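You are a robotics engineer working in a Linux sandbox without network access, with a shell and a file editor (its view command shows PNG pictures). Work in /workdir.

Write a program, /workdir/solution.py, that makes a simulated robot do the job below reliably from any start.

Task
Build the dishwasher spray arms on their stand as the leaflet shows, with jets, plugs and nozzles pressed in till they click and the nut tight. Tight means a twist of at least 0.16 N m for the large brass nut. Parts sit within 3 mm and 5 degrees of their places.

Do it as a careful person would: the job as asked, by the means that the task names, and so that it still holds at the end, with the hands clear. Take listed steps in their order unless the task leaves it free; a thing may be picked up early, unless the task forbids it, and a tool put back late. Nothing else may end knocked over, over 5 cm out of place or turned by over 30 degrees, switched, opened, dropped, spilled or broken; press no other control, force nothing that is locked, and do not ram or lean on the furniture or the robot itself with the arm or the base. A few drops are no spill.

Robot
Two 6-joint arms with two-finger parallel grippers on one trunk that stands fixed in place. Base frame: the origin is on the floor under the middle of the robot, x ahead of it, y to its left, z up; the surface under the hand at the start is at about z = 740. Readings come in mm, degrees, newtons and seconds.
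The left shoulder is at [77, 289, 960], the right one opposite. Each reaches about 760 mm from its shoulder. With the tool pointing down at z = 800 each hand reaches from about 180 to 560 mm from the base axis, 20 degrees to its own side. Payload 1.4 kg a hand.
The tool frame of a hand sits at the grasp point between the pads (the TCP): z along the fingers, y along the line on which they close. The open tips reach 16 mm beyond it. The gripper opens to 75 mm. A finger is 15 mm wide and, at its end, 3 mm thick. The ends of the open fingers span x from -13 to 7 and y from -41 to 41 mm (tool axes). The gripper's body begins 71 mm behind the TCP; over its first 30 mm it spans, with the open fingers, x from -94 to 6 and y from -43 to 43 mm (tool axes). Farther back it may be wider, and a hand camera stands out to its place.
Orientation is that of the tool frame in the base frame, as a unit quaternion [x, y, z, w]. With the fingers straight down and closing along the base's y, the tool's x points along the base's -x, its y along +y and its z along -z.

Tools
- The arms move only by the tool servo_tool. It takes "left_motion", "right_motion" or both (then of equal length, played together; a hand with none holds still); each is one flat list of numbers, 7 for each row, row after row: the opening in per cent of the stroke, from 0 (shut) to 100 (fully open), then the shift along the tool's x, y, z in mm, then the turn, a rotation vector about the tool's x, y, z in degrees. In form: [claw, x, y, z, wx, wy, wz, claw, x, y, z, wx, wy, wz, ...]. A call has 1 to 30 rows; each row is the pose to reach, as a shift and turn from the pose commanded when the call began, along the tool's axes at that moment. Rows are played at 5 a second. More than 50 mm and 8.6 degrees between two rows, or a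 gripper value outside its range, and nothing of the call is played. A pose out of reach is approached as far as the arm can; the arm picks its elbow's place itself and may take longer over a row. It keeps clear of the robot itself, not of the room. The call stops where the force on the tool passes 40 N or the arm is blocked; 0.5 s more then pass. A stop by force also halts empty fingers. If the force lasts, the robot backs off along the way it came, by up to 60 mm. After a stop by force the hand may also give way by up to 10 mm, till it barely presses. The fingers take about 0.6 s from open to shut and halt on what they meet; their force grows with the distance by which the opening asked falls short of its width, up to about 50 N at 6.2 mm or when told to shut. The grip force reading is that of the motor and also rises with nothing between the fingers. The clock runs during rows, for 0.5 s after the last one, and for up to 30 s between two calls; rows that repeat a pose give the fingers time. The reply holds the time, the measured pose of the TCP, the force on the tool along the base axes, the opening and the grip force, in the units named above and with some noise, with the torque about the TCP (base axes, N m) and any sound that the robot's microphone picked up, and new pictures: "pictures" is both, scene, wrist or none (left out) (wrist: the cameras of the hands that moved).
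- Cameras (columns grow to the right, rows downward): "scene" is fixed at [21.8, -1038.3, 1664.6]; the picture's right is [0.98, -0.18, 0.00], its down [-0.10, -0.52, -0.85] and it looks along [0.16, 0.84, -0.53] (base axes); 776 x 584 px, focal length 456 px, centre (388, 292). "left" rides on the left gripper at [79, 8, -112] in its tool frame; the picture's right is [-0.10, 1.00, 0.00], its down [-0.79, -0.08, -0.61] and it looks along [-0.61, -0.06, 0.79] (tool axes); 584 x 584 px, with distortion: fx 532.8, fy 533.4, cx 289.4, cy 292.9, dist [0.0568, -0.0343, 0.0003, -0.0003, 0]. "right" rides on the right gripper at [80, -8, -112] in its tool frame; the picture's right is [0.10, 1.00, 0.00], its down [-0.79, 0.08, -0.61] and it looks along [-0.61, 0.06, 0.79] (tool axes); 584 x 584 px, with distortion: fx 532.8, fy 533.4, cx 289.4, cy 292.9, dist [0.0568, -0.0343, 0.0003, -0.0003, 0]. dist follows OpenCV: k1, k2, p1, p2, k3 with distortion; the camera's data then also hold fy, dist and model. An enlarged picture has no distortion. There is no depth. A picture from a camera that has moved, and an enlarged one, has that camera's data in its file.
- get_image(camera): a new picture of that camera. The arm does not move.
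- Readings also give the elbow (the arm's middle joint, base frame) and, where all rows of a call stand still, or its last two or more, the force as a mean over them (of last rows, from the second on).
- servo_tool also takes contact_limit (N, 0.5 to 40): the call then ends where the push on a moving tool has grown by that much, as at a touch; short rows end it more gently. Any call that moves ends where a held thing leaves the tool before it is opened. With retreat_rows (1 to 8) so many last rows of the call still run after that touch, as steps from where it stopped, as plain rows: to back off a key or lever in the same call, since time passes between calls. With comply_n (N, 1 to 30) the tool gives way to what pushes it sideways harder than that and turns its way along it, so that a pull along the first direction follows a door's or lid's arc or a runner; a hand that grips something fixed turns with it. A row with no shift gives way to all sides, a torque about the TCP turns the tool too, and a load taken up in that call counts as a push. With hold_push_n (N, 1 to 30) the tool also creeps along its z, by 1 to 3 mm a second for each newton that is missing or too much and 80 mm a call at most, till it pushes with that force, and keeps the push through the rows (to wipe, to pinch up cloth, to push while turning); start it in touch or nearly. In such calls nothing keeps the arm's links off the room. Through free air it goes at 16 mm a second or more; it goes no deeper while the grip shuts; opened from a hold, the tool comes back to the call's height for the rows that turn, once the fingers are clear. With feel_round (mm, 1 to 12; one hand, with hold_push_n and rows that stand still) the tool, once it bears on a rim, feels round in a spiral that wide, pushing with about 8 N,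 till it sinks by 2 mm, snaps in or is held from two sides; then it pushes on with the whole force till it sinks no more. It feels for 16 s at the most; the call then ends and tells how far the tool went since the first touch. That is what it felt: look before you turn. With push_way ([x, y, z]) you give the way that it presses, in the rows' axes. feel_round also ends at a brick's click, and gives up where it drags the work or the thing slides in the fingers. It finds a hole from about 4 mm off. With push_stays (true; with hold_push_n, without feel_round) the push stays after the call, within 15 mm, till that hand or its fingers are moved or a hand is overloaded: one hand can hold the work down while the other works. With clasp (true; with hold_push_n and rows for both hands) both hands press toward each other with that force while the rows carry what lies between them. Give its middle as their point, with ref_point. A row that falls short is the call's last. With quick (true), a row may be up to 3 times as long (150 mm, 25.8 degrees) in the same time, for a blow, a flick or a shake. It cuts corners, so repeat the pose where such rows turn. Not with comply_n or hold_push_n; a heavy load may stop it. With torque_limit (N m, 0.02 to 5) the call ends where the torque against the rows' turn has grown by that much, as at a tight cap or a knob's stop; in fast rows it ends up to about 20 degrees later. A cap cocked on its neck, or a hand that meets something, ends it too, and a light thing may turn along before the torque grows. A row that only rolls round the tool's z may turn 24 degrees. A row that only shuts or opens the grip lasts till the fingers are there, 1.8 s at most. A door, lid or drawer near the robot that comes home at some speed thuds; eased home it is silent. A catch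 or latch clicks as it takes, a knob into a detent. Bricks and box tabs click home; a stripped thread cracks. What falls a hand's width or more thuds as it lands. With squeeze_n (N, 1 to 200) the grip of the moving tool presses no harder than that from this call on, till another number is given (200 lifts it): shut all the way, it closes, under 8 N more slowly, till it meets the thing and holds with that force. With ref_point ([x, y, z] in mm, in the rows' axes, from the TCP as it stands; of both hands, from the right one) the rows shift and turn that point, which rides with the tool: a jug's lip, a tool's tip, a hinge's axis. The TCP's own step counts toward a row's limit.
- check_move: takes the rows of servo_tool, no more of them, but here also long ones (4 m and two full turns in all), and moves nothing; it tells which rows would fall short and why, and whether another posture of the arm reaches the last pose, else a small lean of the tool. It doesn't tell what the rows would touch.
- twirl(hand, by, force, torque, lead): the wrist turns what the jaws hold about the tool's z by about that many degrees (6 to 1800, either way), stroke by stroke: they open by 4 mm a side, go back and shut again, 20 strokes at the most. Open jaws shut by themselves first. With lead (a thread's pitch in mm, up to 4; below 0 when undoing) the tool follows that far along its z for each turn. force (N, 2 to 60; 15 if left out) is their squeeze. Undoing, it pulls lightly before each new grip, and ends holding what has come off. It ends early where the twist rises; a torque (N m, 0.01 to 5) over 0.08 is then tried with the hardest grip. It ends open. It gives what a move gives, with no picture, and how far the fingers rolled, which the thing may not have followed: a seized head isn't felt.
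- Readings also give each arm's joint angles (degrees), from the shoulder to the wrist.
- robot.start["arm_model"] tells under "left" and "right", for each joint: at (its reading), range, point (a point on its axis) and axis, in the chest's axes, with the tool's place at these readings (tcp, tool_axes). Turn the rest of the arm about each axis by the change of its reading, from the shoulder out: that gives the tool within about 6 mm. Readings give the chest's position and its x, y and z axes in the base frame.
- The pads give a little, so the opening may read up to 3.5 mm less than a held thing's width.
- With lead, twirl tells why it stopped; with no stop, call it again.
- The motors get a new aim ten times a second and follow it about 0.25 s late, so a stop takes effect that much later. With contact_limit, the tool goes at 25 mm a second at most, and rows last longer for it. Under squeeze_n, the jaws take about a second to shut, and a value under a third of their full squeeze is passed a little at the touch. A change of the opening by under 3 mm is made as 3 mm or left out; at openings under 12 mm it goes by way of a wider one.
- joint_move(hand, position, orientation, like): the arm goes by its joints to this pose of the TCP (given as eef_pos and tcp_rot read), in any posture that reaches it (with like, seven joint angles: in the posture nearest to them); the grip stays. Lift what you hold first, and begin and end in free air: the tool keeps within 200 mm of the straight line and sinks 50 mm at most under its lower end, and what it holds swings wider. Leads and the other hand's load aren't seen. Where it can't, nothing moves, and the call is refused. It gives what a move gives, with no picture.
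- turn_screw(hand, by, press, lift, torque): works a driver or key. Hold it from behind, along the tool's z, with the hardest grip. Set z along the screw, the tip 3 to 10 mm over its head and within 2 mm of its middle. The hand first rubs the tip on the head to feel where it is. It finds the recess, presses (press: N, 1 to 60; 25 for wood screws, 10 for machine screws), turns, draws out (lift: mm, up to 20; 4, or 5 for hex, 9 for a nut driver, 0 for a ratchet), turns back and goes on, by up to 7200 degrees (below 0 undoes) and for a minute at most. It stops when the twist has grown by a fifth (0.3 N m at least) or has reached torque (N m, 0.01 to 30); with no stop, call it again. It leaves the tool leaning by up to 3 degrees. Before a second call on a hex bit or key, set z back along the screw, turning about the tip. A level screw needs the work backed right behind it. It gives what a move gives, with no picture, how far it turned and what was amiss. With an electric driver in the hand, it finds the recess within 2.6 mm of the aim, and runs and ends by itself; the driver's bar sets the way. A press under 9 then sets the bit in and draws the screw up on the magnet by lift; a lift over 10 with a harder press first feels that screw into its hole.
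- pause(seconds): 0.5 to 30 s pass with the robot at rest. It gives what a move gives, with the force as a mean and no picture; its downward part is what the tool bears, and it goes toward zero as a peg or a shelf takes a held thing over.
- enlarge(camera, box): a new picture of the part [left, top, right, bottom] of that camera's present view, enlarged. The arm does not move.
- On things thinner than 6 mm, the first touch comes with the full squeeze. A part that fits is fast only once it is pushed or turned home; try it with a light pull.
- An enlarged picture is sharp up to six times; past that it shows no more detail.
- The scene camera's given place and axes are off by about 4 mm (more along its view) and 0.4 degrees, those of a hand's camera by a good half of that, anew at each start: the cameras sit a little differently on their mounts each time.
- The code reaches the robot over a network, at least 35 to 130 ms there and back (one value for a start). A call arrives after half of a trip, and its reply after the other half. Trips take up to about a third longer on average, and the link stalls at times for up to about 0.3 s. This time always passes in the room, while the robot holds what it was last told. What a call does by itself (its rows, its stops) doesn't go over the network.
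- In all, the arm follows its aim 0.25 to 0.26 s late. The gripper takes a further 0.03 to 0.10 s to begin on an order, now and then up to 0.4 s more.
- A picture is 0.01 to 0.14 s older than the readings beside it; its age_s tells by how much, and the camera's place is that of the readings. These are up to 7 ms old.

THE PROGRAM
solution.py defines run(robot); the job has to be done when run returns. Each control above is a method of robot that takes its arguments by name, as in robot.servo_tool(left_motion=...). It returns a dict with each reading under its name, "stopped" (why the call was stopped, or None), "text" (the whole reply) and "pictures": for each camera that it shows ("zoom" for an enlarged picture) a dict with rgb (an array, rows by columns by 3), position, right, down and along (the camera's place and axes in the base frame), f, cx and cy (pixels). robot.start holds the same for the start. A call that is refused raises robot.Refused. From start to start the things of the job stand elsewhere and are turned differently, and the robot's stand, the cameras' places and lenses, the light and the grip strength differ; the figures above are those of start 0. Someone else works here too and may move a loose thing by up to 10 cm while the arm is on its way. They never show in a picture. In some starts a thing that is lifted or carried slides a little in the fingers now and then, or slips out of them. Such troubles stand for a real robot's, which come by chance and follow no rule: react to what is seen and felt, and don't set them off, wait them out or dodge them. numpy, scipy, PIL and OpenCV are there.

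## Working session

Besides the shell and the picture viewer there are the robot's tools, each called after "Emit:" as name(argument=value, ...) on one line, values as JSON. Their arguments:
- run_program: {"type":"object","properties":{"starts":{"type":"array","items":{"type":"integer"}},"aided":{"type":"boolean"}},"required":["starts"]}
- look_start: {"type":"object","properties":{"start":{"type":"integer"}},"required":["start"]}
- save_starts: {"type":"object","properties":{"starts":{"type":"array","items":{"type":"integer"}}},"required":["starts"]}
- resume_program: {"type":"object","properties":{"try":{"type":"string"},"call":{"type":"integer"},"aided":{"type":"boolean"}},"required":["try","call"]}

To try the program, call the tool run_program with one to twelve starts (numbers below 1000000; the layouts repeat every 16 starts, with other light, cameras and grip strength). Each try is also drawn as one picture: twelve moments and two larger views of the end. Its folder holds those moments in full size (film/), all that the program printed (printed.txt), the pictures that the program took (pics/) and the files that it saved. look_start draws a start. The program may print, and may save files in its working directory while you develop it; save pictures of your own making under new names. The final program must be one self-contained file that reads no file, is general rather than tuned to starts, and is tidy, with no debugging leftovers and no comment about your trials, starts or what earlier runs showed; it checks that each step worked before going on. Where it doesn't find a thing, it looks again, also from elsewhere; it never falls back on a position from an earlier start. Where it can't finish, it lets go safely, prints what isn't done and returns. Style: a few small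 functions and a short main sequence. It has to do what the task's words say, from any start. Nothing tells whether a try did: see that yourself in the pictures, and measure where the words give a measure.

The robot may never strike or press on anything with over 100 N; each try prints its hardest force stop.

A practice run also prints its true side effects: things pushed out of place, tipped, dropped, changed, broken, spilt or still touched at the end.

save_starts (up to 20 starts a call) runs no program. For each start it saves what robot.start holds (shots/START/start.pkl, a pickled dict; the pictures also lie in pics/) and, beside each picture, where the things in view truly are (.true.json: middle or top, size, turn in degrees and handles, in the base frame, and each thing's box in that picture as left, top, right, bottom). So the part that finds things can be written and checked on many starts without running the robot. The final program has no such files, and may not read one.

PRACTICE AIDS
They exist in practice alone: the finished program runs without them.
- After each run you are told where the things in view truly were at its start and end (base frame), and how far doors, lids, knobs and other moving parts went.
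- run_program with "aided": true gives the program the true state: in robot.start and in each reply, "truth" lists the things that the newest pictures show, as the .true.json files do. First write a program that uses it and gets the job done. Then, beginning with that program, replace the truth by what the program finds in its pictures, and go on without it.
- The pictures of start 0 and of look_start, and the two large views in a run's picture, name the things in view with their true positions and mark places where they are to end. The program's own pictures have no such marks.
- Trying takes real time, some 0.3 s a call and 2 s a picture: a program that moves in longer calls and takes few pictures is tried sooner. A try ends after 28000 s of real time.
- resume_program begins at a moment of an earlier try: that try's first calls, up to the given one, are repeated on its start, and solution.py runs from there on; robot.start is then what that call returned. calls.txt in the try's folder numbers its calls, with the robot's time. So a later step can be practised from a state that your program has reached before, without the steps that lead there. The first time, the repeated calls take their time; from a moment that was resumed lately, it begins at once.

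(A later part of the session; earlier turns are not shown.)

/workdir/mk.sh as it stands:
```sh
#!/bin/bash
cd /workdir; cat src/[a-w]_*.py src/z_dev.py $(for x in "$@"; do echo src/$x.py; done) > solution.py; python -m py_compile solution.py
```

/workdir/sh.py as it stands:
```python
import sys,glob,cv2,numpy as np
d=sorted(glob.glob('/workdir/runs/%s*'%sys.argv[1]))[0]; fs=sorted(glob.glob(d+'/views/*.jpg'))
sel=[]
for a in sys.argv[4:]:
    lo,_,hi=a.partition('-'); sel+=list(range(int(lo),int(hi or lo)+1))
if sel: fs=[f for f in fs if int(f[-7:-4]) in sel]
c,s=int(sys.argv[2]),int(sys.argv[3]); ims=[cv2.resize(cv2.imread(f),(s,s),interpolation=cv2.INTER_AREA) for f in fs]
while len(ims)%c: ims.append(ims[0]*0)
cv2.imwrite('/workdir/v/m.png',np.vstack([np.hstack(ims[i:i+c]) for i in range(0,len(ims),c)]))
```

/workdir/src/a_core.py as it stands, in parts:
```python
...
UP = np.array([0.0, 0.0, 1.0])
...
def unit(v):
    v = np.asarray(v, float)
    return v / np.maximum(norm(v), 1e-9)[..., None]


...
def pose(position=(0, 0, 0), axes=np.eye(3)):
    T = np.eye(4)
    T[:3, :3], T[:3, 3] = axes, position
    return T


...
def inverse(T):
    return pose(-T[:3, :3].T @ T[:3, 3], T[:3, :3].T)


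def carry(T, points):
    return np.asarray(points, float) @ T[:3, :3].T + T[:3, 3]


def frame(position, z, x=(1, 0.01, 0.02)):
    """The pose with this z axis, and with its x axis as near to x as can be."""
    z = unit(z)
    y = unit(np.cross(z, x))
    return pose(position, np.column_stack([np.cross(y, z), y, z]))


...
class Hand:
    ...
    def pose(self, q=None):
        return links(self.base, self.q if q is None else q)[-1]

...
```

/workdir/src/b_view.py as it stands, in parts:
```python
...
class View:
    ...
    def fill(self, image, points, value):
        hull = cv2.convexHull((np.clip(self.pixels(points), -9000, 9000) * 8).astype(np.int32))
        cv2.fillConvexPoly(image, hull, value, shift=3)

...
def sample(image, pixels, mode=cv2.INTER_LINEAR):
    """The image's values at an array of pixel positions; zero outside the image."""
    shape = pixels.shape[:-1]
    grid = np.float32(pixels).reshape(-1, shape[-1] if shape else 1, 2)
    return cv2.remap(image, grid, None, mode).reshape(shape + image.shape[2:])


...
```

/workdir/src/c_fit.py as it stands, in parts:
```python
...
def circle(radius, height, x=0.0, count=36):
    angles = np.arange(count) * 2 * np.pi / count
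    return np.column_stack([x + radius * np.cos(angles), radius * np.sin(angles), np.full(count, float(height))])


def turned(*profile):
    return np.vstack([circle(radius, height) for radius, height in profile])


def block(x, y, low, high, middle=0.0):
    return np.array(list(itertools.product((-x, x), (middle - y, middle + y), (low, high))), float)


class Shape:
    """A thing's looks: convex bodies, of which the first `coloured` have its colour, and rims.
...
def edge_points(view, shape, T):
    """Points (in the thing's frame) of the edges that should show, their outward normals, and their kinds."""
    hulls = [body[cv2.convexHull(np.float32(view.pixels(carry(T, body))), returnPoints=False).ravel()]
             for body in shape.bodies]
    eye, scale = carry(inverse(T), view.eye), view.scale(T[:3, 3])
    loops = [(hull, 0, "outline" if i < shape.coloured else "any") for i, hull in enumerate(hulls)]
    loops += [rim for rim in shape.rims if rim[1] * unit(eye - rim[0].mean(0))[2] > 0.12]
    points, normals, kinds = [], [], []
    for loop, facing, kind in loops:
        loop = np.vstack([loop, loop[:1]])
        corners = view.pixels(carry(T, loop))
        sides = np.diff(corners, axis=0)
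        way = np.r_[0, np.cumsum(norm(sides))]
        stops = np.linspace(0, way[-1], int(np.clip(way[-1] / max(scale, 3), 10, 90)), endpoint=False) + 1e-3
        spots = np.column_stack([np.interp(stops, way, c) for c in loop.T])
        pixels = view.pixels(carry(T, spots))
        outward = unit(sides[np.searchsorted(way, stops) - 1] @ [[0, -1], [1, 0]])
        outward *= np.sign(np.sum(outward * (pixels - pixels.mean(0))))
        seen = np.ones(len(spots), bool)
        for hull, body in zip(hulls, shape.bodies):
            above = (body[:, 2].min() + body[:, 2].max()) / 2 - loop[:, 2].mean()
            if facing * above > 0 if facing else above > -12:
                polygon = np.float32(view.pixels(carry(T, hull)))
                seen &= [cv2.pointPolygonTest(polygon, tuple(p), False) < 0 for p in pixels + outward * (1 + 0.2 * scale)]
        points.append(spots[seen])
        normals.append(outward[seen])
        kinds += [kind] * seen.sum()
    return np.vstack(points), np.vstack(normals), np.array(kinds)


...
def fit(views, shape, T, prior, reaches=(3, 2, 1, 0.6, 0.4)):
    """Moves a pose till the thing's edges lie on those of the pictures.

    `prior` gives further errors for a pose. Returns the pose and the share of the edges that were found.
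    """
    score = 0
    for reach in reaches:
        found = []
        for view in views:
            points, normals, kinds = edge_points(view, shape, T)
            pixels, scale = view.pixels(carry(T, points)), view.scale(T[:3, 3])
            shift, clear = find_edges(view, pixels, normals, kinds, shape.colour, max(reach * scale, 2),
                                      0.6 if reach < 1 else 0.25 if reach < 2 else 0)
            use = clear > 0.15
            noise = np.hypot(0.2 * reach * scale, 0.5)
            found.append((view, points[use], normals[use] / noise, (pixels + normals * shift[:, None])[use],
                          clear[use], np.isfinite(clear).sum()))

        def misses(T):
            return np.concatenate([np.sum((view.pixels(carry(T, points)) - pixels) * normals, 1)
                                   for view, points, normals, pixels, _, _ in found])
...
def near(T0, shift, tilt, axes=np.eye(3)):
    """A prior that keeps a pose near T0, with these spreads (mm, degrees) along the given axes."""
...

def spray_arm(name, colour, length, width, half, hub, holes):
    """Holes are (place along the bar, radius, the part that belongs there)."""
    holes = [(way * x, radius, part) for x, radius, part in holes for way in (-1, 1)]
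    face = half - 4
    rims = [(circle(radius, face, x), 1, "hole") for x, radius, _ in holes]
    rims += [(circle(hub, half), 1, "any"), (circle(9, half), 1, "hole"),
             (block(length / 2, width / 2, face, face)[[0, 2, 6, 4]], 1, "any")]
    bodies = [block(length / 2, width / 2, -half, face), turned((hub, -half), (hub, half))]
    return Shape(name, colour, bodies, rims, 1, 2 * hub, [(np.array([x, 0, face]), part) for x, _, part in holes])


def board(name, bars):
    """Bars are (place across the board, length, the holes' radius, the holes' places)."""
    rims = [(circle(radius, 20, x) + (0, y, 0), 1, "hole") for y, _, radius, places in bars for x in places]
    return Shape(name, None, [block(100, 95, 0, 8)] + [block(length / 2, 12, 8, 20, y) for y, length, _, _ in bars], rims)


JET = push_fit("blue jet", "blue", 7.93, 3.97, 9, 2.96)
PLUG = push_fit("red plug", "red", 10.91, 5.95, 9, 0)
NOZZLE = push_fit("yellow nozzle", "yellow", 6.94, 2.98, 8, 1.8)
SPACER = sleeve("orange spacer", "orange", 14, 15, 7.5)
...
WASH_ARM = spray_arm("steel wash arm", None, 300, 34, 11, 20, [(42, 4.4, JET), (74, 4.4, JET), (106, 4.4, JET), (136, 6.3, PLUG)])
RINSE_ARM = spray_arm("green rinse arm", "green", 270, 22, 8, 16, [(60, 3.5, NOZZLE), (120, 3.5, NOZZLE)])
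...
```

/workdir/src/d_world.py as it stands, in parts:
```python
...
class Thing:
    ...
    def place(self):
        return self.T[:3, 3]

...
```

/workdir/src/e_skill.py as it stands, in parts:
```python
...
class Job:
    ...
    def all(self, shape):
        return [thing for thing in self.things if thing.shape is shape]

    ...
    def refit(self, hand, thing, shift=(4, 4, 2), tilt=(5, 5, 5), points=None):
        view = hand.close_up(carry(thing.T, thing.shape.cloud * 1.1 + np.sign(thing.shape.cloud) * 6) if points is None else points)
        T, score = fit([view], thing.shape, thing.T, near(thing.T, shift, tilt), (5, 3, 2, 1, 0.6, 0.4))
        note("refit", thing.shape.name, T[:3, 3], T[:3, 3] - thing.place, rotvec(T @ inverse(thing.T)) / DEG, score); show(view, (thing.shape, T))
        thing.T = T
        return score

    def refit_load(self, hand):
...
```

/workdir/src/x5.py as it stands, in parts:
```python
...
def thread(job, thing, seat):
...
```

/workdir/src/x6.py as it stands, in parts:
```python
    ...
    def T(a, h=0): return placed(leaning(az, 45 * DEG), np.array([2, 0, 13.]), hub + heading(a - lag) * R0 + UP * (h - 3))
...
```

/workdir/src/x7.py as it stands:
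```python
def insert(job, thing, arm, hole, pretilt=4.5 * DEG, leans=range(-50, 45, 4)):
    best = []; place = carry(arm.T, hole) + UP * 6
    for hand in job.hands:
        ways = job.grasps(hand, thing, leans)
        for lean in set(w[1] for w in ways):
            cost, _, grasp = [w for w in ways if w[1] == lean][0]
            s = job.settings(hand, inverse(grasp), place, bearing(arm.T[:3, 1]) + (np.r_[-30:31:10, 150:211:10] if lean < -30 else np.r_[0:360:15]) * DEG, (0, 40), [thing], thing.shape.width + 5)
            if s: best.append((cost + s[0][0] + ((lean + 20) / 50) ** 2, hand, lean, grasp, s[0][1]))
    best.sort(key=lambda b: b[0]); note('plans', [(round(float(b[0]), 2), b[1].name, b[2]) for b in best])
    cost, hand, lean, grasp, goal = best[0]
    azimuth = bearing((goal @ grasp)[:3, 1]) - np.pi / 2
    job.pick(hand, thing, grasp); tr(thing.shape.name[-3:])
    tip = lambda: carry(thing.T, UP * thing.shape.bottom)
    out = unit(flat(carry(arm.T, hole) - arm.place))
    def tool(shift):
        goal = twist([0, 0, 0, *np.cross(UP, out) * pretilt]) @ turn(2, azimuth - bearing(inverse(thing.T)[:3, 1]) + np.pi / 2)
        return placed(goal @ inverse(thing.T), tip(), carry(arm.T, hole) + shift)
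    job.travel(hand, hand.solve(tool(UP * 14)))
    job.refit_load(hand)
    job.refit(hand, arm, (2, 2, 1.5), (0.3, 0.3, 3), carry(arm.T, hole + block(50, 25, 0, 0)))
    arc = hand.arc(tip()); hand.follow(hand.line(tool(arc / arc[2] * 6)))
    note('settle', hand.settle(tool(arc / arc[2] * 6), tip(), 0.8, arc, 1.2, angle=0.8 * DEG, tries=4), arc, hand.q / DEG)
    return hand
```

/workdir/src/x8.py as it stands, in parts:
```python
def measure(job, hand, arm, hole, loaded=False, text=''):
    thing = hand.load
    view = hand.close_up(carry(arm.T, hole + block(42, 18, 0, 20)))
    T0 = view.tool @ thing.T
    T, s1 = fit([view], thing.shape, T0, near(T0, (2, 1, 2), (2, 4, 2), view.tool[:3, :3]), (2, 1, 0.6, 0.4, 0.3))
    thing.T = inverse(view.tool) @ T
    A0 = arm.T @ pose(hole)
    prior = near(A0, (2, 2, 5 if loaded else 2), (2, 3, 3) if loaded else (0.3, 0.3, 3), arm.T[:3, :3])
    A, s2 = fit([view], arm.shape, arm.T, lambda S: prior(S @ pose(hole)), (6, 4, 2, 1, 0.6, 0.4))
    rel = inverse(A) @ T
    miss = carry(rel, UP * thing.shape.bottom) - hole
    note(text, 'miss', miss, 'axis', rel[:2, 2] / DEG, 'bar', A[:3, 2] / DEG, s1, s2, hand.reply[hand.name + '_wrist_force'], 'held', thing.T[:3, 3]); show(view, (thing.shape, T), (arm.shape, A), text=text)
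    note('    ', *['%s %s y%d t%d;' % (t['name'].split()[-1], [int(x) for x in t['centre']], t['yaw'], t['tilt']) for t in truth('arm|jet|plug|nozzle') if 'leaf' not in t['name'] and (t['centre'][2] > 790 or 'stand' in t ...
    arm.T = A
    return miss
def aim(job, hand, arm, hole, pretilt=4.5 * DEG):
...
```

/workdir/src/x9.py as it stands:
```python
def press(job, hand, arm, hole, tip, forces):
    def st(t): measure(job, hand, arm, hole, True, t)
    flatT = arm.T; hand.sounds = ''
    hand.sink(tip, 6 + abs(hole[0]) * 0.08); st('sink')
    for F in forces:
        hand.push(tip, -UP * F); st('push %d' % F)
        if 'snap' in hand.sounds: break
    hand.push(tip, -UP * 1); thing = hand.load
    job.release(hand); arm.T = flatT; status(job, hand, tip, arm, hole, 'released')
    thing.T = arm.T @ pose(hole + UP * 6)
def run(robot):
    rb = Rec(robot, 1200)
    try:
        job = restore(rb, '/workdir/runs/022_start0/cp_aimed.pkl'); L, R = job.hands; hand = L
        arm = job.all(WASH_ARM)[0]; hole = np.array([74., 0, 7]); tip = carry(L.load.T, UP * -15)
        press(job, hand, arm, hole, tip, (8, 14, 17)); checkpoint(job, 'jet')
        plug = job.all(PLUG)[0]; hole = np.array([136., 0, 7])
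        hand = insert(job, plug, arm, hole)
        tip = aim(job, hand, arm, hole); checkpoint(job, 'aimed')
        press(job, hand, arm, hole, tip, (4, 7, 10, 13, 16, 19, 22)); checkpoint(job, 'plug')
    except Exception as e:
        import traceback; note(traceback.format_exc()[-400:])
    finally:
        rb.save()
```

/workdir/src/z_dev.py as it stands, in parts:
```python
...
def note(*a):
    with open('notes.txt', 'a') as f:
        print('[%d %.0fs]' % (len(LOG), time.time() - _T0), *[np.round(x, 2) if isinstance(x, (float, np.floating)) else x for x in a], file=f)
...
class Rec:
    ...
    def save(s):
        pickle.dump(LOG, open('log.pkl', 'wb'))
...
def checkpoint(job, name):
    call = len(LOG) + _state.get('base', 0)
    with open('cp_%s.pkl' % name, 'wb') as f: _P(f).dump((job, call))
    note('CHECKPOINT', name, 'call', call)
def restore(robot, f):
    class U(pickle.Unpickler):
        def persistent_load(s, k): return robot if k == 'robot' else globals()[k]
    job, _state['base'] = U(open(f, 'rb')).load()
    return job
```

```bash
cd /workdir; cat runs/023_start0/notes.txt; python sh.py 023 5 312
```

```text
[2 8s] sink miss [ 0.39 -0.2   0.76] axis [-1.03  7.21] bar [-1.29  6.56 56.9 ] 0.89 0.56 [-4.8, 2.2, 4.7] held [-0.63 -0.37 15.84]
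[2 8s]      stand [532, -80, 812] y69 t0; arm [532, -80, 802] y146 t4; jet [470, -38, 813] y-122 t6;
[4 11s] push 8 miss [ 0.43 -0.54 -2.25] axis [-0.65  7.7 ] bar [-0.7   6.23 56.95] 0.87 0.55 [-0.2, 0.4, 8.6] held [-0.62 -0.36 15.82]
[4 11s]      stand [532, -80, 812] y69 t0; arm [532, -80, 802] y146 t4; jet [470, -38, 810] y-122 t6;
[5 13s] TEXT heard: snap
[6 15s] push 14 miss [ 0.54 -1.63 -6.36] axis [-1.13  8.85] bar [-1.37  6.17 56.95] 0.81 0.55 [2.9, -0.7, 14.6] held [-0.31 -0.39 15.17]
[6 15s]      stand [532, -80, 812] y69 t0; arm [532, -80, 802] y146 t5; jet [470, -39, 804] y-122 t6;
[10 21s] released [-0.58 15.45 23.36] [-1.2, -1.3, -2.5] 28.3 [ 0.46 -2.24 -1.19  1.49 -1.    0.83]
[10 21s]      stand [532, -80, 812] y69 t0; arm [533, -80, 801] y147 t0; jet [471, -39, 810] y-122 t1;
[10 21s] CHECKPOINT jet call 160
[10 23s] plans [(0.53, 'left', -22), (0.54, 'left', -26), (0.54, 'left', -18), (0.56, 'left', -30), (0.56, 'left', -14), (0.58, 'left', -34), (0.6, 'left', -10), (0.65, 'left', -6), (0.66, 'left', -38), (0.73, 'left', -2), (0.84, 'left', 2), (0.86, 'left', 14), (0.87, 'left', 10), (0.95, 'left', 6), (0.96, 'left', 18), (1.09, 'left', 22), (1.24, 'left', -42), (1.25, 'left', 26), (1.42, 'left', 30), (1.48, 'right', 30), (1.49, 'right', 26), (1.61, 'left', 34), (1.63, 'right', 34), (1.81, 'left', 38), (1.82, 'right', 38), (1.9, 'left', -46), (2.03, 'left', 42), (2.04, 'right', 42)]
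[13 29s] refit red plug [433.41 154.77 763.06] [ 0.76 -0.55  1.3 ] [0.02 0.25 0.52] 0.89
[18 32s] lands [-0.16 -1.14  0.64]
[20 33s] settled 0.5 0.4 [-0.4  -0.29  0.06]
[21 34s] gripped 20.2 [-0.83 -0.17  0.03] [-1.26  0.   15.25]
[23 37s] load red plug [-1.04 -0.4  15.66] [-1.26  0.   15.25] [-0.25 -0.28 -0.14] 0.74
[23 37s] TRUTH endplug [431, 154, 797] y-27 t0; endplug [332, 195, 750] y69 t59;
[26 44s] load red plug [-1.11 -0.37 15.73] [-1.04 -0.4  15.66] [ 0.08 -0.06  0.16] 0.83
[27 45s] refit steel wash arm [531.42 -79.74 802.15] [-0.27 -0.03  1.25] [ 0.41 -0.15  1.02] 0.51
[30 48s] settle 0.49 [-0.28  0.14 -0.95] [-27.59  42.97  -3.94  42.87 -22.92 -98.08]
[31 49s] aim miss [-2.91 -2.02  5.14] axis [4.55 0.21] bar [-0.25  0.81 57.29] 0.79 0.39 [-1.1, 0.2, 0.3] held [-1.16 -0.38 15.76]
[31 49s]      stand [532, -80, 812] y69 t0; arm [533, -80, 801] y147 t0; jet [471, -39, 810] y-122 t1; plug [421, -6, 824] y153 t5;
[31 49s] landing [2.27 0.98 1.  ] 5.15
[35 51s] settle 0.5
[36 53s] aim miss [-1.   -3.59 -2.09] axis [ 4.42 -1.  ] bar [-0.22  0.81 57.29] 0.78 0.34 [0.0, -0.5, -2.1] held [-1.11 -0.37 15.67]
[36 53s]      stand [532, -80, 812] y69 t0; arm [533, -80, 801] y147 t0; jet [471, -39, 810] y-122 t1; plug [417, -7, 820] y151 t5;
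[36 53s] landing [3.32 2.36 1.  ] -2.12
[40 56s] settle 0.43
[41 57s] aim miss [-1.91 -2.71  1.91] axis [ 3.61 -3.14] bar [-0.1   0.76 57.29] 0.79 0.25 [3.3, -1.4, -1.6] held [-1.16 -0.37 15.76]
[41 57s]      stand [532, -80, 812] y69 t0; arm [533, -80, 801] y147 t0; jet [471, -39, 810] y-122 t1; plug [415, -10, 827] y153 t5;
[41 57s] landing [2.35 2.19 1.  ] 1.89
[45 60s] settle 0.76
[46 61s] aim miss [ 1.39 -3.12  7.27] axis [ 2.25 -5.34] bar [-0.03  0.77 57.29] 0.76 0.33 [-1.4, 1.1, 0.5] held [-1.18 -0.39 15.8 ]
[46 61s]      stand [532, -80, 812] y69 t0; arm [533, -80, 801] y147 t0; jet [471, -39, 810] y-122 t1; plug [412, -14, 828] y153 t6;
[46 61s] landing [-2.8   4.33  1.  ] 7.23
[50 64s] settle 0.15
[51 65s] aim miss [-1.84 -3.18  0.17] axis [ 1.96 -6.7 ] bar [-0.03  0.79 57.29] 0.76 0.25 [-2.1, 0.7, 1.0] held [-1.13 -0.38 15.71]
[51 65s]      stand [532, -80, 812] y69 t0; arm [533, -80, 801] y147 t0; jet [471, -39, 810] y-122 t1; plug [414, -17, 824] y152 t8;
[51 65s] landing [2.1  3.05 1.  ] 0.13
[55 68s] settle 0.24
[56 69s] aim miss [-0.43 -3.5   3.19] axis [-0.87 -8.03] bar [ 0.01  0.82 57.29] 0.78 0.22 [-0.2, 0.2, 1.4] held [-1.15 -0.46 15.75]
[56 69s]      stand [532, -80, 812] y69 t0; arm [533, -80, 801] y147 t0; jet [471, -39, 810] y-122 t1; plug [412, -22, 828] y153 t9;
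[56 69s] landing [-0.76  3.89  1.  ] 3.14
[60 72s] settle 0.11
[60 72s] CHECKPOINT aimed call 210
[62 75s] sink miss [  5.78  -4.05 -10.24] axis [ 1.61 -2.51] bar [ 0.56  1.09 57.28] 0.85 0.26 [-0.8, 0.6, 1.7] held [-1.09 -0.45 15.62]
[62 75s]      stand [532, -80, 812] y69 t0; arm [533, -80, 801] y147 t0; jet [471, -39, 810] y-122 t1; plug [406, -26, 813] y153 t4;
[64 78s] push 4 miss [  8.19  -8.29 -15.68] axis [ 1.8  -1.76] bar [ 1.4   0.37 57.28] 0.88 0.24 [0.2, -0.1, 2.9] held [-1.05 -0.48 15.57]
[64 78s]      stand [532, -80, 812] y69 t0; arm [532, -80, 802] y146 t4; jet [471, -38, 805] y-122 t5; plug [403, -21, 801] y153 t2;
[66 81s] push 7 miss [  6.29  -9.26 -20.22] axis [8.28 0.66] bar [ 7.28  3.67 56.71] 0.87 0.24 [1.3, -0.5, 9.7] held [-1.06 -0.47 15.55]
[66 81s]      stand [532, -80, 812] y69 t0; arm [532, -80, 802] y146 t5; jet [470, -38, 805] y-122 t5; plug [403, -21, 799] y153 t2;
[68 85s] push 10 miss [  5.05  -9.55 -21.97] axis [9.41 0.06] bar [ 8.38  3.47 56.57] 0.88 0.22 [0.5, -1.2, 12.9] held [-1.06 -0.48 15.59]
[68 85s]      stand [532, -80, 812] y69 t0; arm [532, -80, 802] y146 t5; jet [470, -39, 804] y-122 t5; plug [403, -22, 798] y153 t2;
[70 88s] push 13 miss [  4.89  -9.35 -21.99] axis [ 9.16 -0.94] bar [ 8.3   2.39 56.64] 0.87 0.22 [-1.6, 1.0, 15.4] held [-1.06 -0.5  15.56]
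[70 88s]      stand [532, -80, 812] y69 t0; arm [532, -80, 802] y147 t5; jet [470, -39, 804] y-122 t6; plug [403, -22, 797] y153 t2;
[72 91s] push 16 miss [  4.61  -9.43 -22.37] axis [ 9.68 -0.9 ] bar [ 8.28  2.58 56.64] 0.87 0.2 [0.1, 0.3, 19.3] held [-0.96 -0.49 15.46]
[72 91s]      stand [532, -80, 812] y69 t0; arm [532, -80, 802] y147 t6; jet [470, -39, 804] y-122 t6; plug [403, -22, 797] y153 t3;
[74 95s] push 19 miss [  3.41  -9.75 -24.1 ] axis [11.77 -1.27] bar [ 9.12  1.69 56.54] 0.89 0.19 [0.0, -0.2, 20.4] held [-0.7  -0.49 15.24]
[74 95s]      stand [532, -80, 813] y69 t0; arm [532, -80, 802] y147 t6; jet [470, -39, 803] y-121 t6; plug [402, -22, 796] y151 t4;
[76 98s] push 22 miss [  2.97 -10.06 -25.48] axis [13.38  2.  ] bar [ 8.46  2.32 56.62] 0.91 0.22 [-0.2, 0.0, 24.3] held [-0.54 -0.46 14.82]
[76 98s]      stand [532, -80, 813] y69 t0; arm [532, -80, 802] y147 t6; jet [470, -39, 803] y-122 t7; plug [402, -22, 795] y149 t6;
[80 105s] released [-15.53  10.49  12.06] [-1.5, -1.0, -3.2] 34.3 [ 0.38 -1.76 -1.42  1.18 -0.07  0.52]
[80 105s]      stand [532, -80, 812] y69 t0; arm [533, -80, 801] y149 t0; jet [470, -41, 809] y-120 t1;
[80 105s] CHECKPOINT plug call 230
```

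View /workdir/v/m.png

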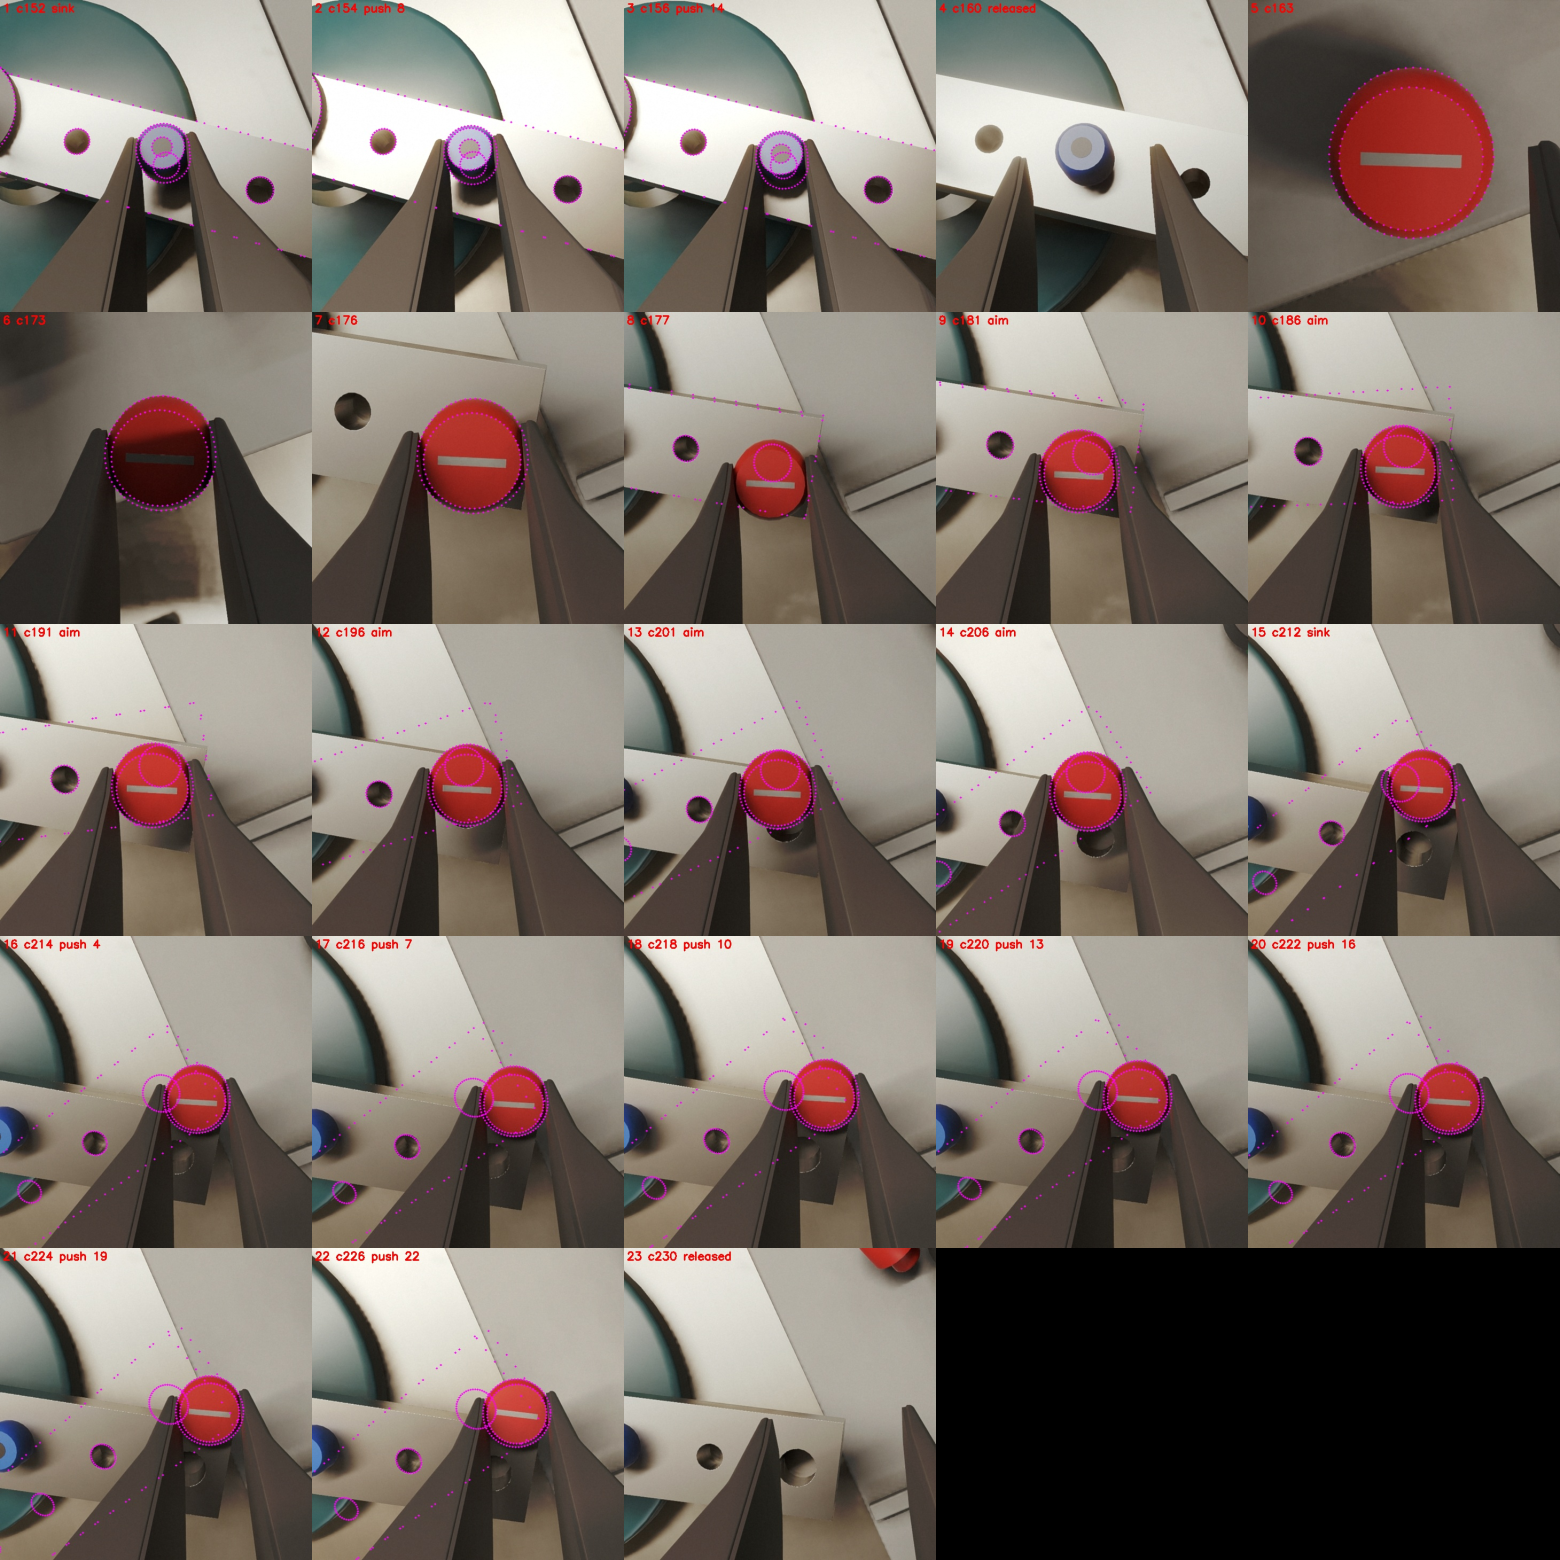

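```bash
cd /workdir; python - <<'EOF'
s=open('src/c_fit.py').read()
old=s[s.index("        stops = np.linspace(0, way[-1]"):s.index("        seen = np.ones(len(spots), bool)")]
new='''        stops = np.linspace(0, way[-1], int(np.clip(way[-1] / max(scale, 3), 10, 900)), endpoint=False) + 1e-3
        spots = np.column_stack([np.interp(stops, way, c) for c in loop.T])
        pixels = view.pixels(carry(T, spots))
        outward = unit(sides[np.searchsorted(way, stops) - 1] @ [[0, -1], [1, 0]])
        outward *= np.sign(np.sum(outward * (pixels - pixels.mean(0))))
        shown = np.nonzero(sample(view.free, pixels, cv2.INTER_NEAREST))[0]
        spots, pixels, outward = (values[shown[::len(shown) // 120 + 1]] for values in (spots, pixels, outward))
'''
s=s.replace(old,new)
s=s.replace('''            if facing * above > 0 if facing else above > -12:''','''            if len(spots) and (facing * above > 0 if facing else above > -11):''')
s=s.replace('''            points, normals, kinds = edge_points(view, shape, T)
''','''            points, normals, kinds = edge_points(view, shape, T)
            if len(points) < 8:
                return T, 0.0
''')
old=s[s.index("def spray_arm("):s.index("def board(")]
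new='''def spray_arm(name, colour, length, width, half, hub, holes):
    """Holes are (place along the bar, radius, the part that belongs there)."""
    holes = [(way * x, radius, part) for x, radius, part in holes for way in (-1, 1)]
    face = half - 4
    rims = [(circle(radius, face, x), 1, "hole") for x, radius, _ in holes]
    rims += [(circle(hub, half), 1, "any"), (circle(9, half), 1, "hole"),
             (block(length / 2, width / 2, face, face)[[0, 2, 6, 4]], 1, "any")]
    bodies = [block(length / 2, width / 2, -half, face), turned((hub, -half), (hub, half))]
    return Shape(name, colour, bodies, rims, 1, 2 * hub, [(np.array([x, 0, face]), part) for x, _, part in holes])


def filled(arm, hole, part):
    """The looks of a spray arm with one more part in it."""
    rims = [(loop + hole + UP * 6, 1, kind) for loop, facing, kind in part.rims if facing > 0]
    return Shape(arm.name, arm.colour, arm.bodies + [part.bodies[0] + hole + UP * 6], arm.rims + rims, 1, arm.width,
                 [entry for entry in arm.holes if entry[0][0] != hole[0]])


'''
s=s.replace(old,new)
open('src/c_fit.py','w').write(s)
s=open('src/x8.py').read()
old=s[s.index("    A0 = arm.T @ pose(hole)"):s.index("    rel = inverse(A) @ T")]
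new='''    for body in thing.shape.bodies: view.fill(view.free, carry(T, body * (1.08, 1.08, 1)), 0)
    at_hub = near(pose(job.hub, frame((0, 0, 0), UP, arm.T[:3, 0])[:3, :3]), (2.5, 2.5, 4), (2, 3, 3) if loaded else (0.3, 0.3, 3), arm.T[:3, :3])
    A, s2 = fit([view], arm.shape, arm.T, lambda S: 4 * at_hub(S), (6, 4, 2, 1, 0.6, 0.4))
'''
s=s.replace(old,new).replace("block(42, 18, 0, 20)","block(46, 18, 0, 20)")
open('src/x8.py','w').write(s)
s=open('src/x7.py').read()
s=s.replace("    job.refit(hand, arm, (2, 2, 1.5), (0.3, 0.3, 3), carry(arm.T, hole + block(50, 25, 0, 0)))\n","    job.hub = arm.place.copy(); measure(job, hand, arm, hole)\n").replace("    job.refit_load(hand)\n    job.hub","    job.hub").replace("for b in best])","for b in best[:4]])")
open('src/x7.py','w').write(s)
s=open('src/x9.py').read()
s=s[:s.index('def run')].replace("    thing.T = arm.T @ pose(hole + UP * 6)","    job.things.remove(thing); arm.shape = filled(arm.shape, hole, thing.shape)")
s+='''def run(robot):
    rb = Rec(robot, 1800)
    try:
        job = restore(rb, '/workdir/runs/023_start0/cp_jet.pkl'); L, R = job.hands; hand = L
        arm = job.all(WASH_ARM)[0]; jet = max(job.all(JET), key=lambda t: t.place[2]); job.things.remove(jet)
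        arm.shape = filled(arm.shape, np.array([74., 0, 7]), JET)
        plug = job.all(PLUG)[0]; hole = np.array([136., 0, 7])
        hand = insert(job, plug, arm, hole)
        tip = aim(job, hand, arm, hole); checkpoint(job, 'aimed')
        press(job, hand, arm, hole, tip, (7, 10, 13, 16, 19, 22)); checkpoint(job, 'plug')
        note([(t.shape.name, t.place, t.T[:3, 2]) for t in job.things])
        thread(job, job.all(SPACER)[0], 87); checkpoint(job, 'spacer')
        thread(job, job.all(RINSE_ARM)[0], 110); checkpoint(job, 'green')
    except Exception as e:
        import traceback; note(traceback.format_exc()[-400:])
    finally:
        rb.save()
'''
open('src/x9.py','w').write(s)
EOF
./mk.sh x4 x5 x6 x7 x8 x9
```

```text
(no output)
```

Emit:
resume_program(try="023_start0", call=160, aided=true)

```text
start 0: the program ran to its end; ended at 375 s after 92 calls; force stops 0; side effects: none; picture: runs/024_start0/film.png
truly, at the start (base frame, mm): spray arm stand middle [532.0, -80.0, 812.0], turned 69.0 degrees; white bearing ring middle [462.0, -483.0, 745.0], turned -6.0 degrees; steel wash arm middle [388.0, -60.0, 765.0], turned -90.0 degrees; orange spacer middle [407.0, -417.0, 763.0], turned 139.0 degrees; green rinse arm middle [325.0, -60.0, 762.0], turned -90.0 degrees; white bearing ring middle [596.0, -492.0, 745.0], turned -46.0 degrees; blue wash jet middle [502.0, 267.0, 756.0], turned -151.0 degrees; red end plug middle [433.0, 153.0, 758.0], turned -26.0 degrees; red end plug middle [332.0, 195.0, 750.0], turned 69.0 degrees; yellow rinse nozzle middle [335.0, -339.0, 747.0], turned 101.0 degrees; yellow rinse nozzle middle [359.0, -438.0, 747.0], turned 58.0 degrees; yellow rinse nozzle middle [562.0, -270.0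, 755.0], turned -163.0 degrees; yellow rinse nozzle middle [463.0, -312.0, 755.0], turned 164.0 degrees; large brass nut middle [471.0, -257.0, 755.0], turned 147.0 degrees; arm rest board middle [358.0, -60.0, 747.0], turned -90.0 degrees; wash jet board middle [471.0, 233.0, 750.0], turned -93.0 degrees
truly, at the end (base frame, mm): spray arm stand middle [532.0, -80.0, 812.0], turned 69.0 degrees; steel wash arm middle [533.0, -80.0, 801.0], turned 147.0 degrees; orange spacer middle [533.0, -80.0, 827.0], turned 143.0 degrees; green rinse arm middle [532.0, -80.0, 850.0], turned -149.0 degrees; white bearing ring middle [596.0, -492.0, 745.0], turned -46.0 degrees; blue wash jet middle [471.0, -40.0, 809.0], turned -122.0 degrees; red end plug middle [419.0, -6.0, 809.0], turned 153.0 degrees; red end plug middle [332.0, 195.0, 750.0], turned 69.0 degrees; yellow rinse nozzle middle [335.0, -339.0, 747.0], turned 101.0 degrees; yellow rinse nozzle middle [359.0, -438.0, 747.0], turned 58.0 degrees; yellow rinse nozzle middle [562.0, -270.0, 755.0], turned -163.0 degrees; yellow rinse nozzle middle [463.0, -312.0, 755.0], turned 164.0 degrees; large brass nut middle [471.0, -257.0, 755.0], turned 147.0 degrees; arm rest board middle [358.0, -60.0, 747.0], turned -90.0 degrees; spray arm leaflet middle [755.0, 11.0, 873.0], turned -88.0 degrees; rinse nozzle board middle [470.0, -350.0, 750.0], turned -90.0 degrees
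truly, parts that move: brown carton back bottom flap turns from 90 (shut) to 0 (open) degrees: 0 at the start, 0 to 0 on the way, 0 at the end
```

```bash
cd /workdir; cut -c1-260 runs/024_start0/notes.txt; python sh.py 024 7 224
```

```text
[0 15s] plans [(0.53, 'left', -22), (0.54, 'left', -26), (0.54, 'left', -18), (0.56, 'left', -30)]
[3 22s] refit red plug [433.61 154.78 763.23] [ 0.96 -0.54  1.47] [-0.02  0.36 -0.61] 0.89
[6 25s] lands [-1.1  -0.64  1.43]
[7 25s] settled 1.18 0.86 [-1.24 -0.28 -0.32]
[8 27s] gripped 20.2 [-1.46 -0.2  -0.32] [-0.83  0.   15.01]
[10 29s] load red plug [-0.34 -0.38 15.75] [-0.83  0.   15.01] [-0.44 -0.32 -0.11] 0.77
[10 30s] TRUTH endplug [431, 154, 798] y-27 t0; endplug [332, 195, 750] y69 t59;
[13 38s]  miss [ 0.59 -1.8  10.6 ] axis [4.51 0.33] bar [ 0.06  0.07 57.3 ] 0.85 0.83 [-0.2, -1.2, 2.2] held [-0.55 -0.38 15.98]
[13 38s]      stand [532, -80, 812] y69 t0; arm [533, -80, 801] y147 t0; jet [471, -39, 810] y-122 t1; plug [419, -3, 829] y154 t5;
[16 41s] settle 0.46 [-0.28  0.14 -0.95] [-27.46  43.27  -4.26  43.26 -23.13 -97.88]
[17 42s] aim miss [-1.91  0.05  5.78] axis [ 4.64 -0.35] bar [ 0.05  0.06 57.3 ] 0.85 0.82 [-1.8, 0.7, 1.2] held [-0.48 -0.37 15.84]
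[17 42s]      stand [532, -80, 812] y69 t0; arm [533, -80, 801] y147 t0; jet [471, -39, 810] y-122 t1; plug [420, -6, 824] y154 t5;
[17 42s] landing [ 0.11 -0.36  1.  ] 5.78
[20 45s] settle 0.25
[21 46s] aim miss [-0.77  0.4   2.9 ] axis [ 4.51 -0.28] bar [ 0.05  0.06 57.3 ] 0.84 0.81 [-1.2, 0.8, 1.4] held [-0.46 -0.38 15.8 ]
[21 46s]      stand [532, -80, 812] y69 t0; arm [533, -80, 801] y147 t0; jet [471, -39, 810] y-122 t1; plug [419, -5, 821] y154 t5;
[21 46s] landing [-0.17 -0.46  1.  ] 2.9
[22 47s] settle 0.23
[23 48s] aim miss [-0.75  0.4   2.74] axis [ 4.56 -0.28] bar [ 0.05  0.06 57.3 ] 0.84 0.81 [-0.3, 0.6, 0.6] held [-0.47 -0.38 15.82]
[23 48s]      stand [532, -80, 812] y69 t0; arm [533, -80, 801] y147 t0; jet [471, -39, 810] y-122 t1; plug [419, -5, 821] y154 t5;
[23 48s] landing [-0.14 -0.47  1.  ] 2.74
[25 50s] settle 0.21
[26 51s] aim miss [-0.38  0.41  2.62] axis [ 4.84 -0.19] bar [ 0.05  0.06 57.3 ] 0.83 0.81 [-1.5, -0.3, -0.3] held [-0.47 -0.38 15.82]
[26 51s]      stand [532, -80, 812] y69 t0; arm [533, -80, 801] y147 t0; jet [471, -39, 810] y-122 t1; plug [419, -5, 820] y153 t5;
[26 51s] landing [-0.42 -0.29  1.  ] 2.62
[30 54s] settle 0.29
[31 56s] aim miss [-0.23  0.07  2.27] axis [5.07 0.01] bar [ 0.06  0.06 57.3 ] 0.83 0.82 [-1.3, -0.3, 0.6] held [-0.47 -0.39 15.82]
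[31 56s]      stand [532, -80, 812] y69 t0; arm [533, -80, 801] y147 t0; jet [471, -39, 810] y-122 t1; plug [419, -5, 820] y153 t5;
[31 56s] landing [-0.24  0.03  1.  ] 2.27
[31 56s] CHECKPOINT aimed call 191
[33 59s] sink miss [ 1.15 -0.16 -0.98] axis [ 1.38 -0.88] bar [-2.66  0.62 57.23] 0.87 0.71 [-2.4, 2.3, 1.4] held [-0.5  -0.41 15.78]
[33 59s]      stand [532, -80, 812] y69 t0; arm [532, -80, 802] y147 t4; jet [470, -39, 805] y-122 t5; plug [417, -4, 808] y153 t4;
[35 63s] push 7 miss [ 0.46 -0.3  -7.34] axis [-0.07  0.19] bar [-3.38  1.65 57.17] 0.88 0.85 [1.6, -1.6, 5.4] held [-0.44 -0.39 15.71]
[35 63s]      stand [532, -80, 812] y69 t0; arm [532, -80, 802] y146 t5; jet [470, -39, 805] y-122 t5; plug [418, -4, 801] y153 t4;
[36 65s] TEXT heard: snap
[37 66s] push 10 miss [-0.01 -0.22 -8.4 ] axis [-0.19  0.3 ] bar [-3.71  1.88 57.14] 0.88 0.87 [-1.8, 0.4, 11.7] held [-0.44 -0.41 15.73]
[37 66s]      stand [532, -80, 812] y69 t0; arm [532, -80, 802] y146 t5; jet [470, -39, 804] y-122 t5; plug [419, -4, 799] y153 t4;
[41 72s] released [-2.19 11.77 20.6 ] [-0.6, -0.1, -2.4] 34.3 [ 0.43 -1.74 -1.39  1.25 -0.06  0.63]
[41 72s]      stand [532, -80, 812] y69 t0; arm [533, -80, 801] y147 t0; jet [471, -40, 809] y-122 t1; plug [419, -6, 809] y153 t0;
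[41 72s] CHECKPOINT plug call 201
[41 72s] [('table', array([600.,   0., 740.]), array([0., 0., 1.])), ('leaflet', array([728.52,  61.06, 859.56]), array([ 0.86,  0.02, -0.51])), ('stand', array([532., -80., 740.]), array([0., 0., 1.])), ('white ring', array([533.78, -78.62, 783.94]), array([0
[41 73s] plans [(np.float64(0.09), 'right', 40), (np.float64(0.09), 'right', 45), (np.float64(0.09), 'right', 35), (np.float64(0.09), 'right', 30), (np.float64(0.12), 'right', 25), (np.float64(0.28), 'right', 20), (np.float64(0.29), 'right', -40), (np.float64(
[44 79s] refit orange spacer [ 407.18 -416.28  764.63] [0.18 0.72 1.63] [-0.8   2.11 -1.51] 0.65
[46 80s] lands [-0.98  0.74  1.25]
[49 82s] settled 0.89 0.75 [-1.28  1.02  0.16]
[50 83s] gripped 25.5 [-1.6   1.26  0.09] [ 2.44 -0.    9.9 ]
[52 86s] load orange spacer [2.15 0.33 8.42] [ 2.44 -0.    9.9 ] [ 0.28  0.42 -0.23] 0.5
[52 86s] TRUTH oranspacer [403, -414, 801] y141 t0;
[54 92s] load orange spacer [2.42 0.25 7.77] [2.15 0.33 8.42] [ 0.15 -0.81 -0.09] 0.6
[55 93s] refit stand [530.73 -80.36 739.96] [-1.27 -0.36 -0.04] [ 0.23  0.2  -0.  ] 0.71
[57 95s] settle 0.73
[58 96s] TRUTH armstand [532, -80, 812] y69 t0; oranspacer [528, -82, 907] y149 t2;
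[59 98s] down 130 [  2.2    0.71 133.66] [0.3, 0.4, 1.8]
[60 100s] TRUTH armstand [532, -80, 812] y69 t0; oranspacer [532, -81, 875] y149 t3;
[61 103s] down 100 [  2.91   0.85 110.15] [-0.9, -1.2, 6.3]
[62 104s] TRUTH armstand [532, -80, 812] y69 t0; oranspacer [533, -80, 852] y149 t3;
[63 107s] down 89 [ 2.52  0.64 92.78] [1.5, 0.7, 2.3]
[64 109s] TRUTH armstand [532, -80, 812] y69 t0; oranspacer [532, -80, 832] y149 t2;
[67 112s] refit orange spacer [534.07 -78.45 826.46] [ 0.18  1.17 -3.74] [-1.02  2.7   6.21] 0.54
[67 112s] TRUTH armstand [532, -80, 812] y69 t0; oranspacer [533, -80, 827] y143 t0;
[67 112s] CHECKPOINT spacer call 227
[67 114s] plans [(np.float64(0.13), 'right', 30), (np.float64(0.13), 'right', 35), (np.float64(0.14), 'right', 25), (np.float64(0.14), 'right', 40), (np.float64(0.15), 'right', 45), (np.float64(0.23), 'right', 20), (np.float64(0.36), 'left', 45), (np.float64(0
[69 118s] refit green rinse arm [325.13 -56.29 760.78] [ 0.13  3.71 -1.22] [ 0.05  1.85 -0.5 ] 0.76
[74 122s] lands [-1.94 -0.89  2.57]
[76 123s] settled 1.2 0.96 [-1.46 -0.67 -0.43]
[77 125s] gripped 31.1 [-1.48 -0.62 -0.42] [-0.27 -0.    6.78]
[79 128s] load green rinse arm [0.66 0.31 4.78] [-0.27 -0.    6.78] [ 0.86  0.34 -0.49] 0.75
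[79 128s] TRUTH armstand [532, -80, 812] y69 t0; washarm [533, -80, 801] y147 t0; rinsarm [321, -62, 796] y-90 t1;
[81 133s] load green rinse arm [0.48 0.27 5.07] [0.66 0.31 4.78] [-0.03 -0.04  0.07] 0.74
[82 134s] refit stand [530.91 -82.27 739.65] [ 0.18 -1.91 -0.31] [-0.26 -0.13 -0.  ] 0.18
[84 136s] settle 0.6
[85 137s] TRUTH armstand [532, -80, 812] y69 t0; washarm [533, -80, 801] y147 t0; rinsarm [529, -85, 902] y-150 t1; armleaflet [755, 11, 873] y-88 t0;
[86 140s] down 130 [  2.78   2.52 133.78] [0.4, 1.2, 2.8]
[87 141s] TRUTH armstand [532, -80, 812] y69 t0; washarm [533, -80, 801] y147 t0; rinsarm [531, -82, 875] y-150 t2; armleaflet [755, 11, 873] y-88 t0;
[88 144s] down 112 [  3.77   2.92 114.27] [1.4, 0.6, 1.8]
[89 145s] TRUTH armstand [532, -80, 812] y69 t0; washarm [533, -80, 801] y147 t0; rinsarm [532, -80, 856] y-149 t2; armleaflet [755, 11, 873] y-88 t0;
[92 149s] refit green rinse arm [535.52 -79.04 848.18] [ 0.55  0.35 -4.82] [-0.62  1.37  0.05] 0.77
[92 149s] TRUTH armstand [532, -80, 812] y69 t0; washarm [533, -80, 801] y147 t0; rinsarm [532, -80, 850] y-149 t0; armleaflet [755, 11, 873] y-88 t0;
[92 149s] CHECKPOINT green call 252
```

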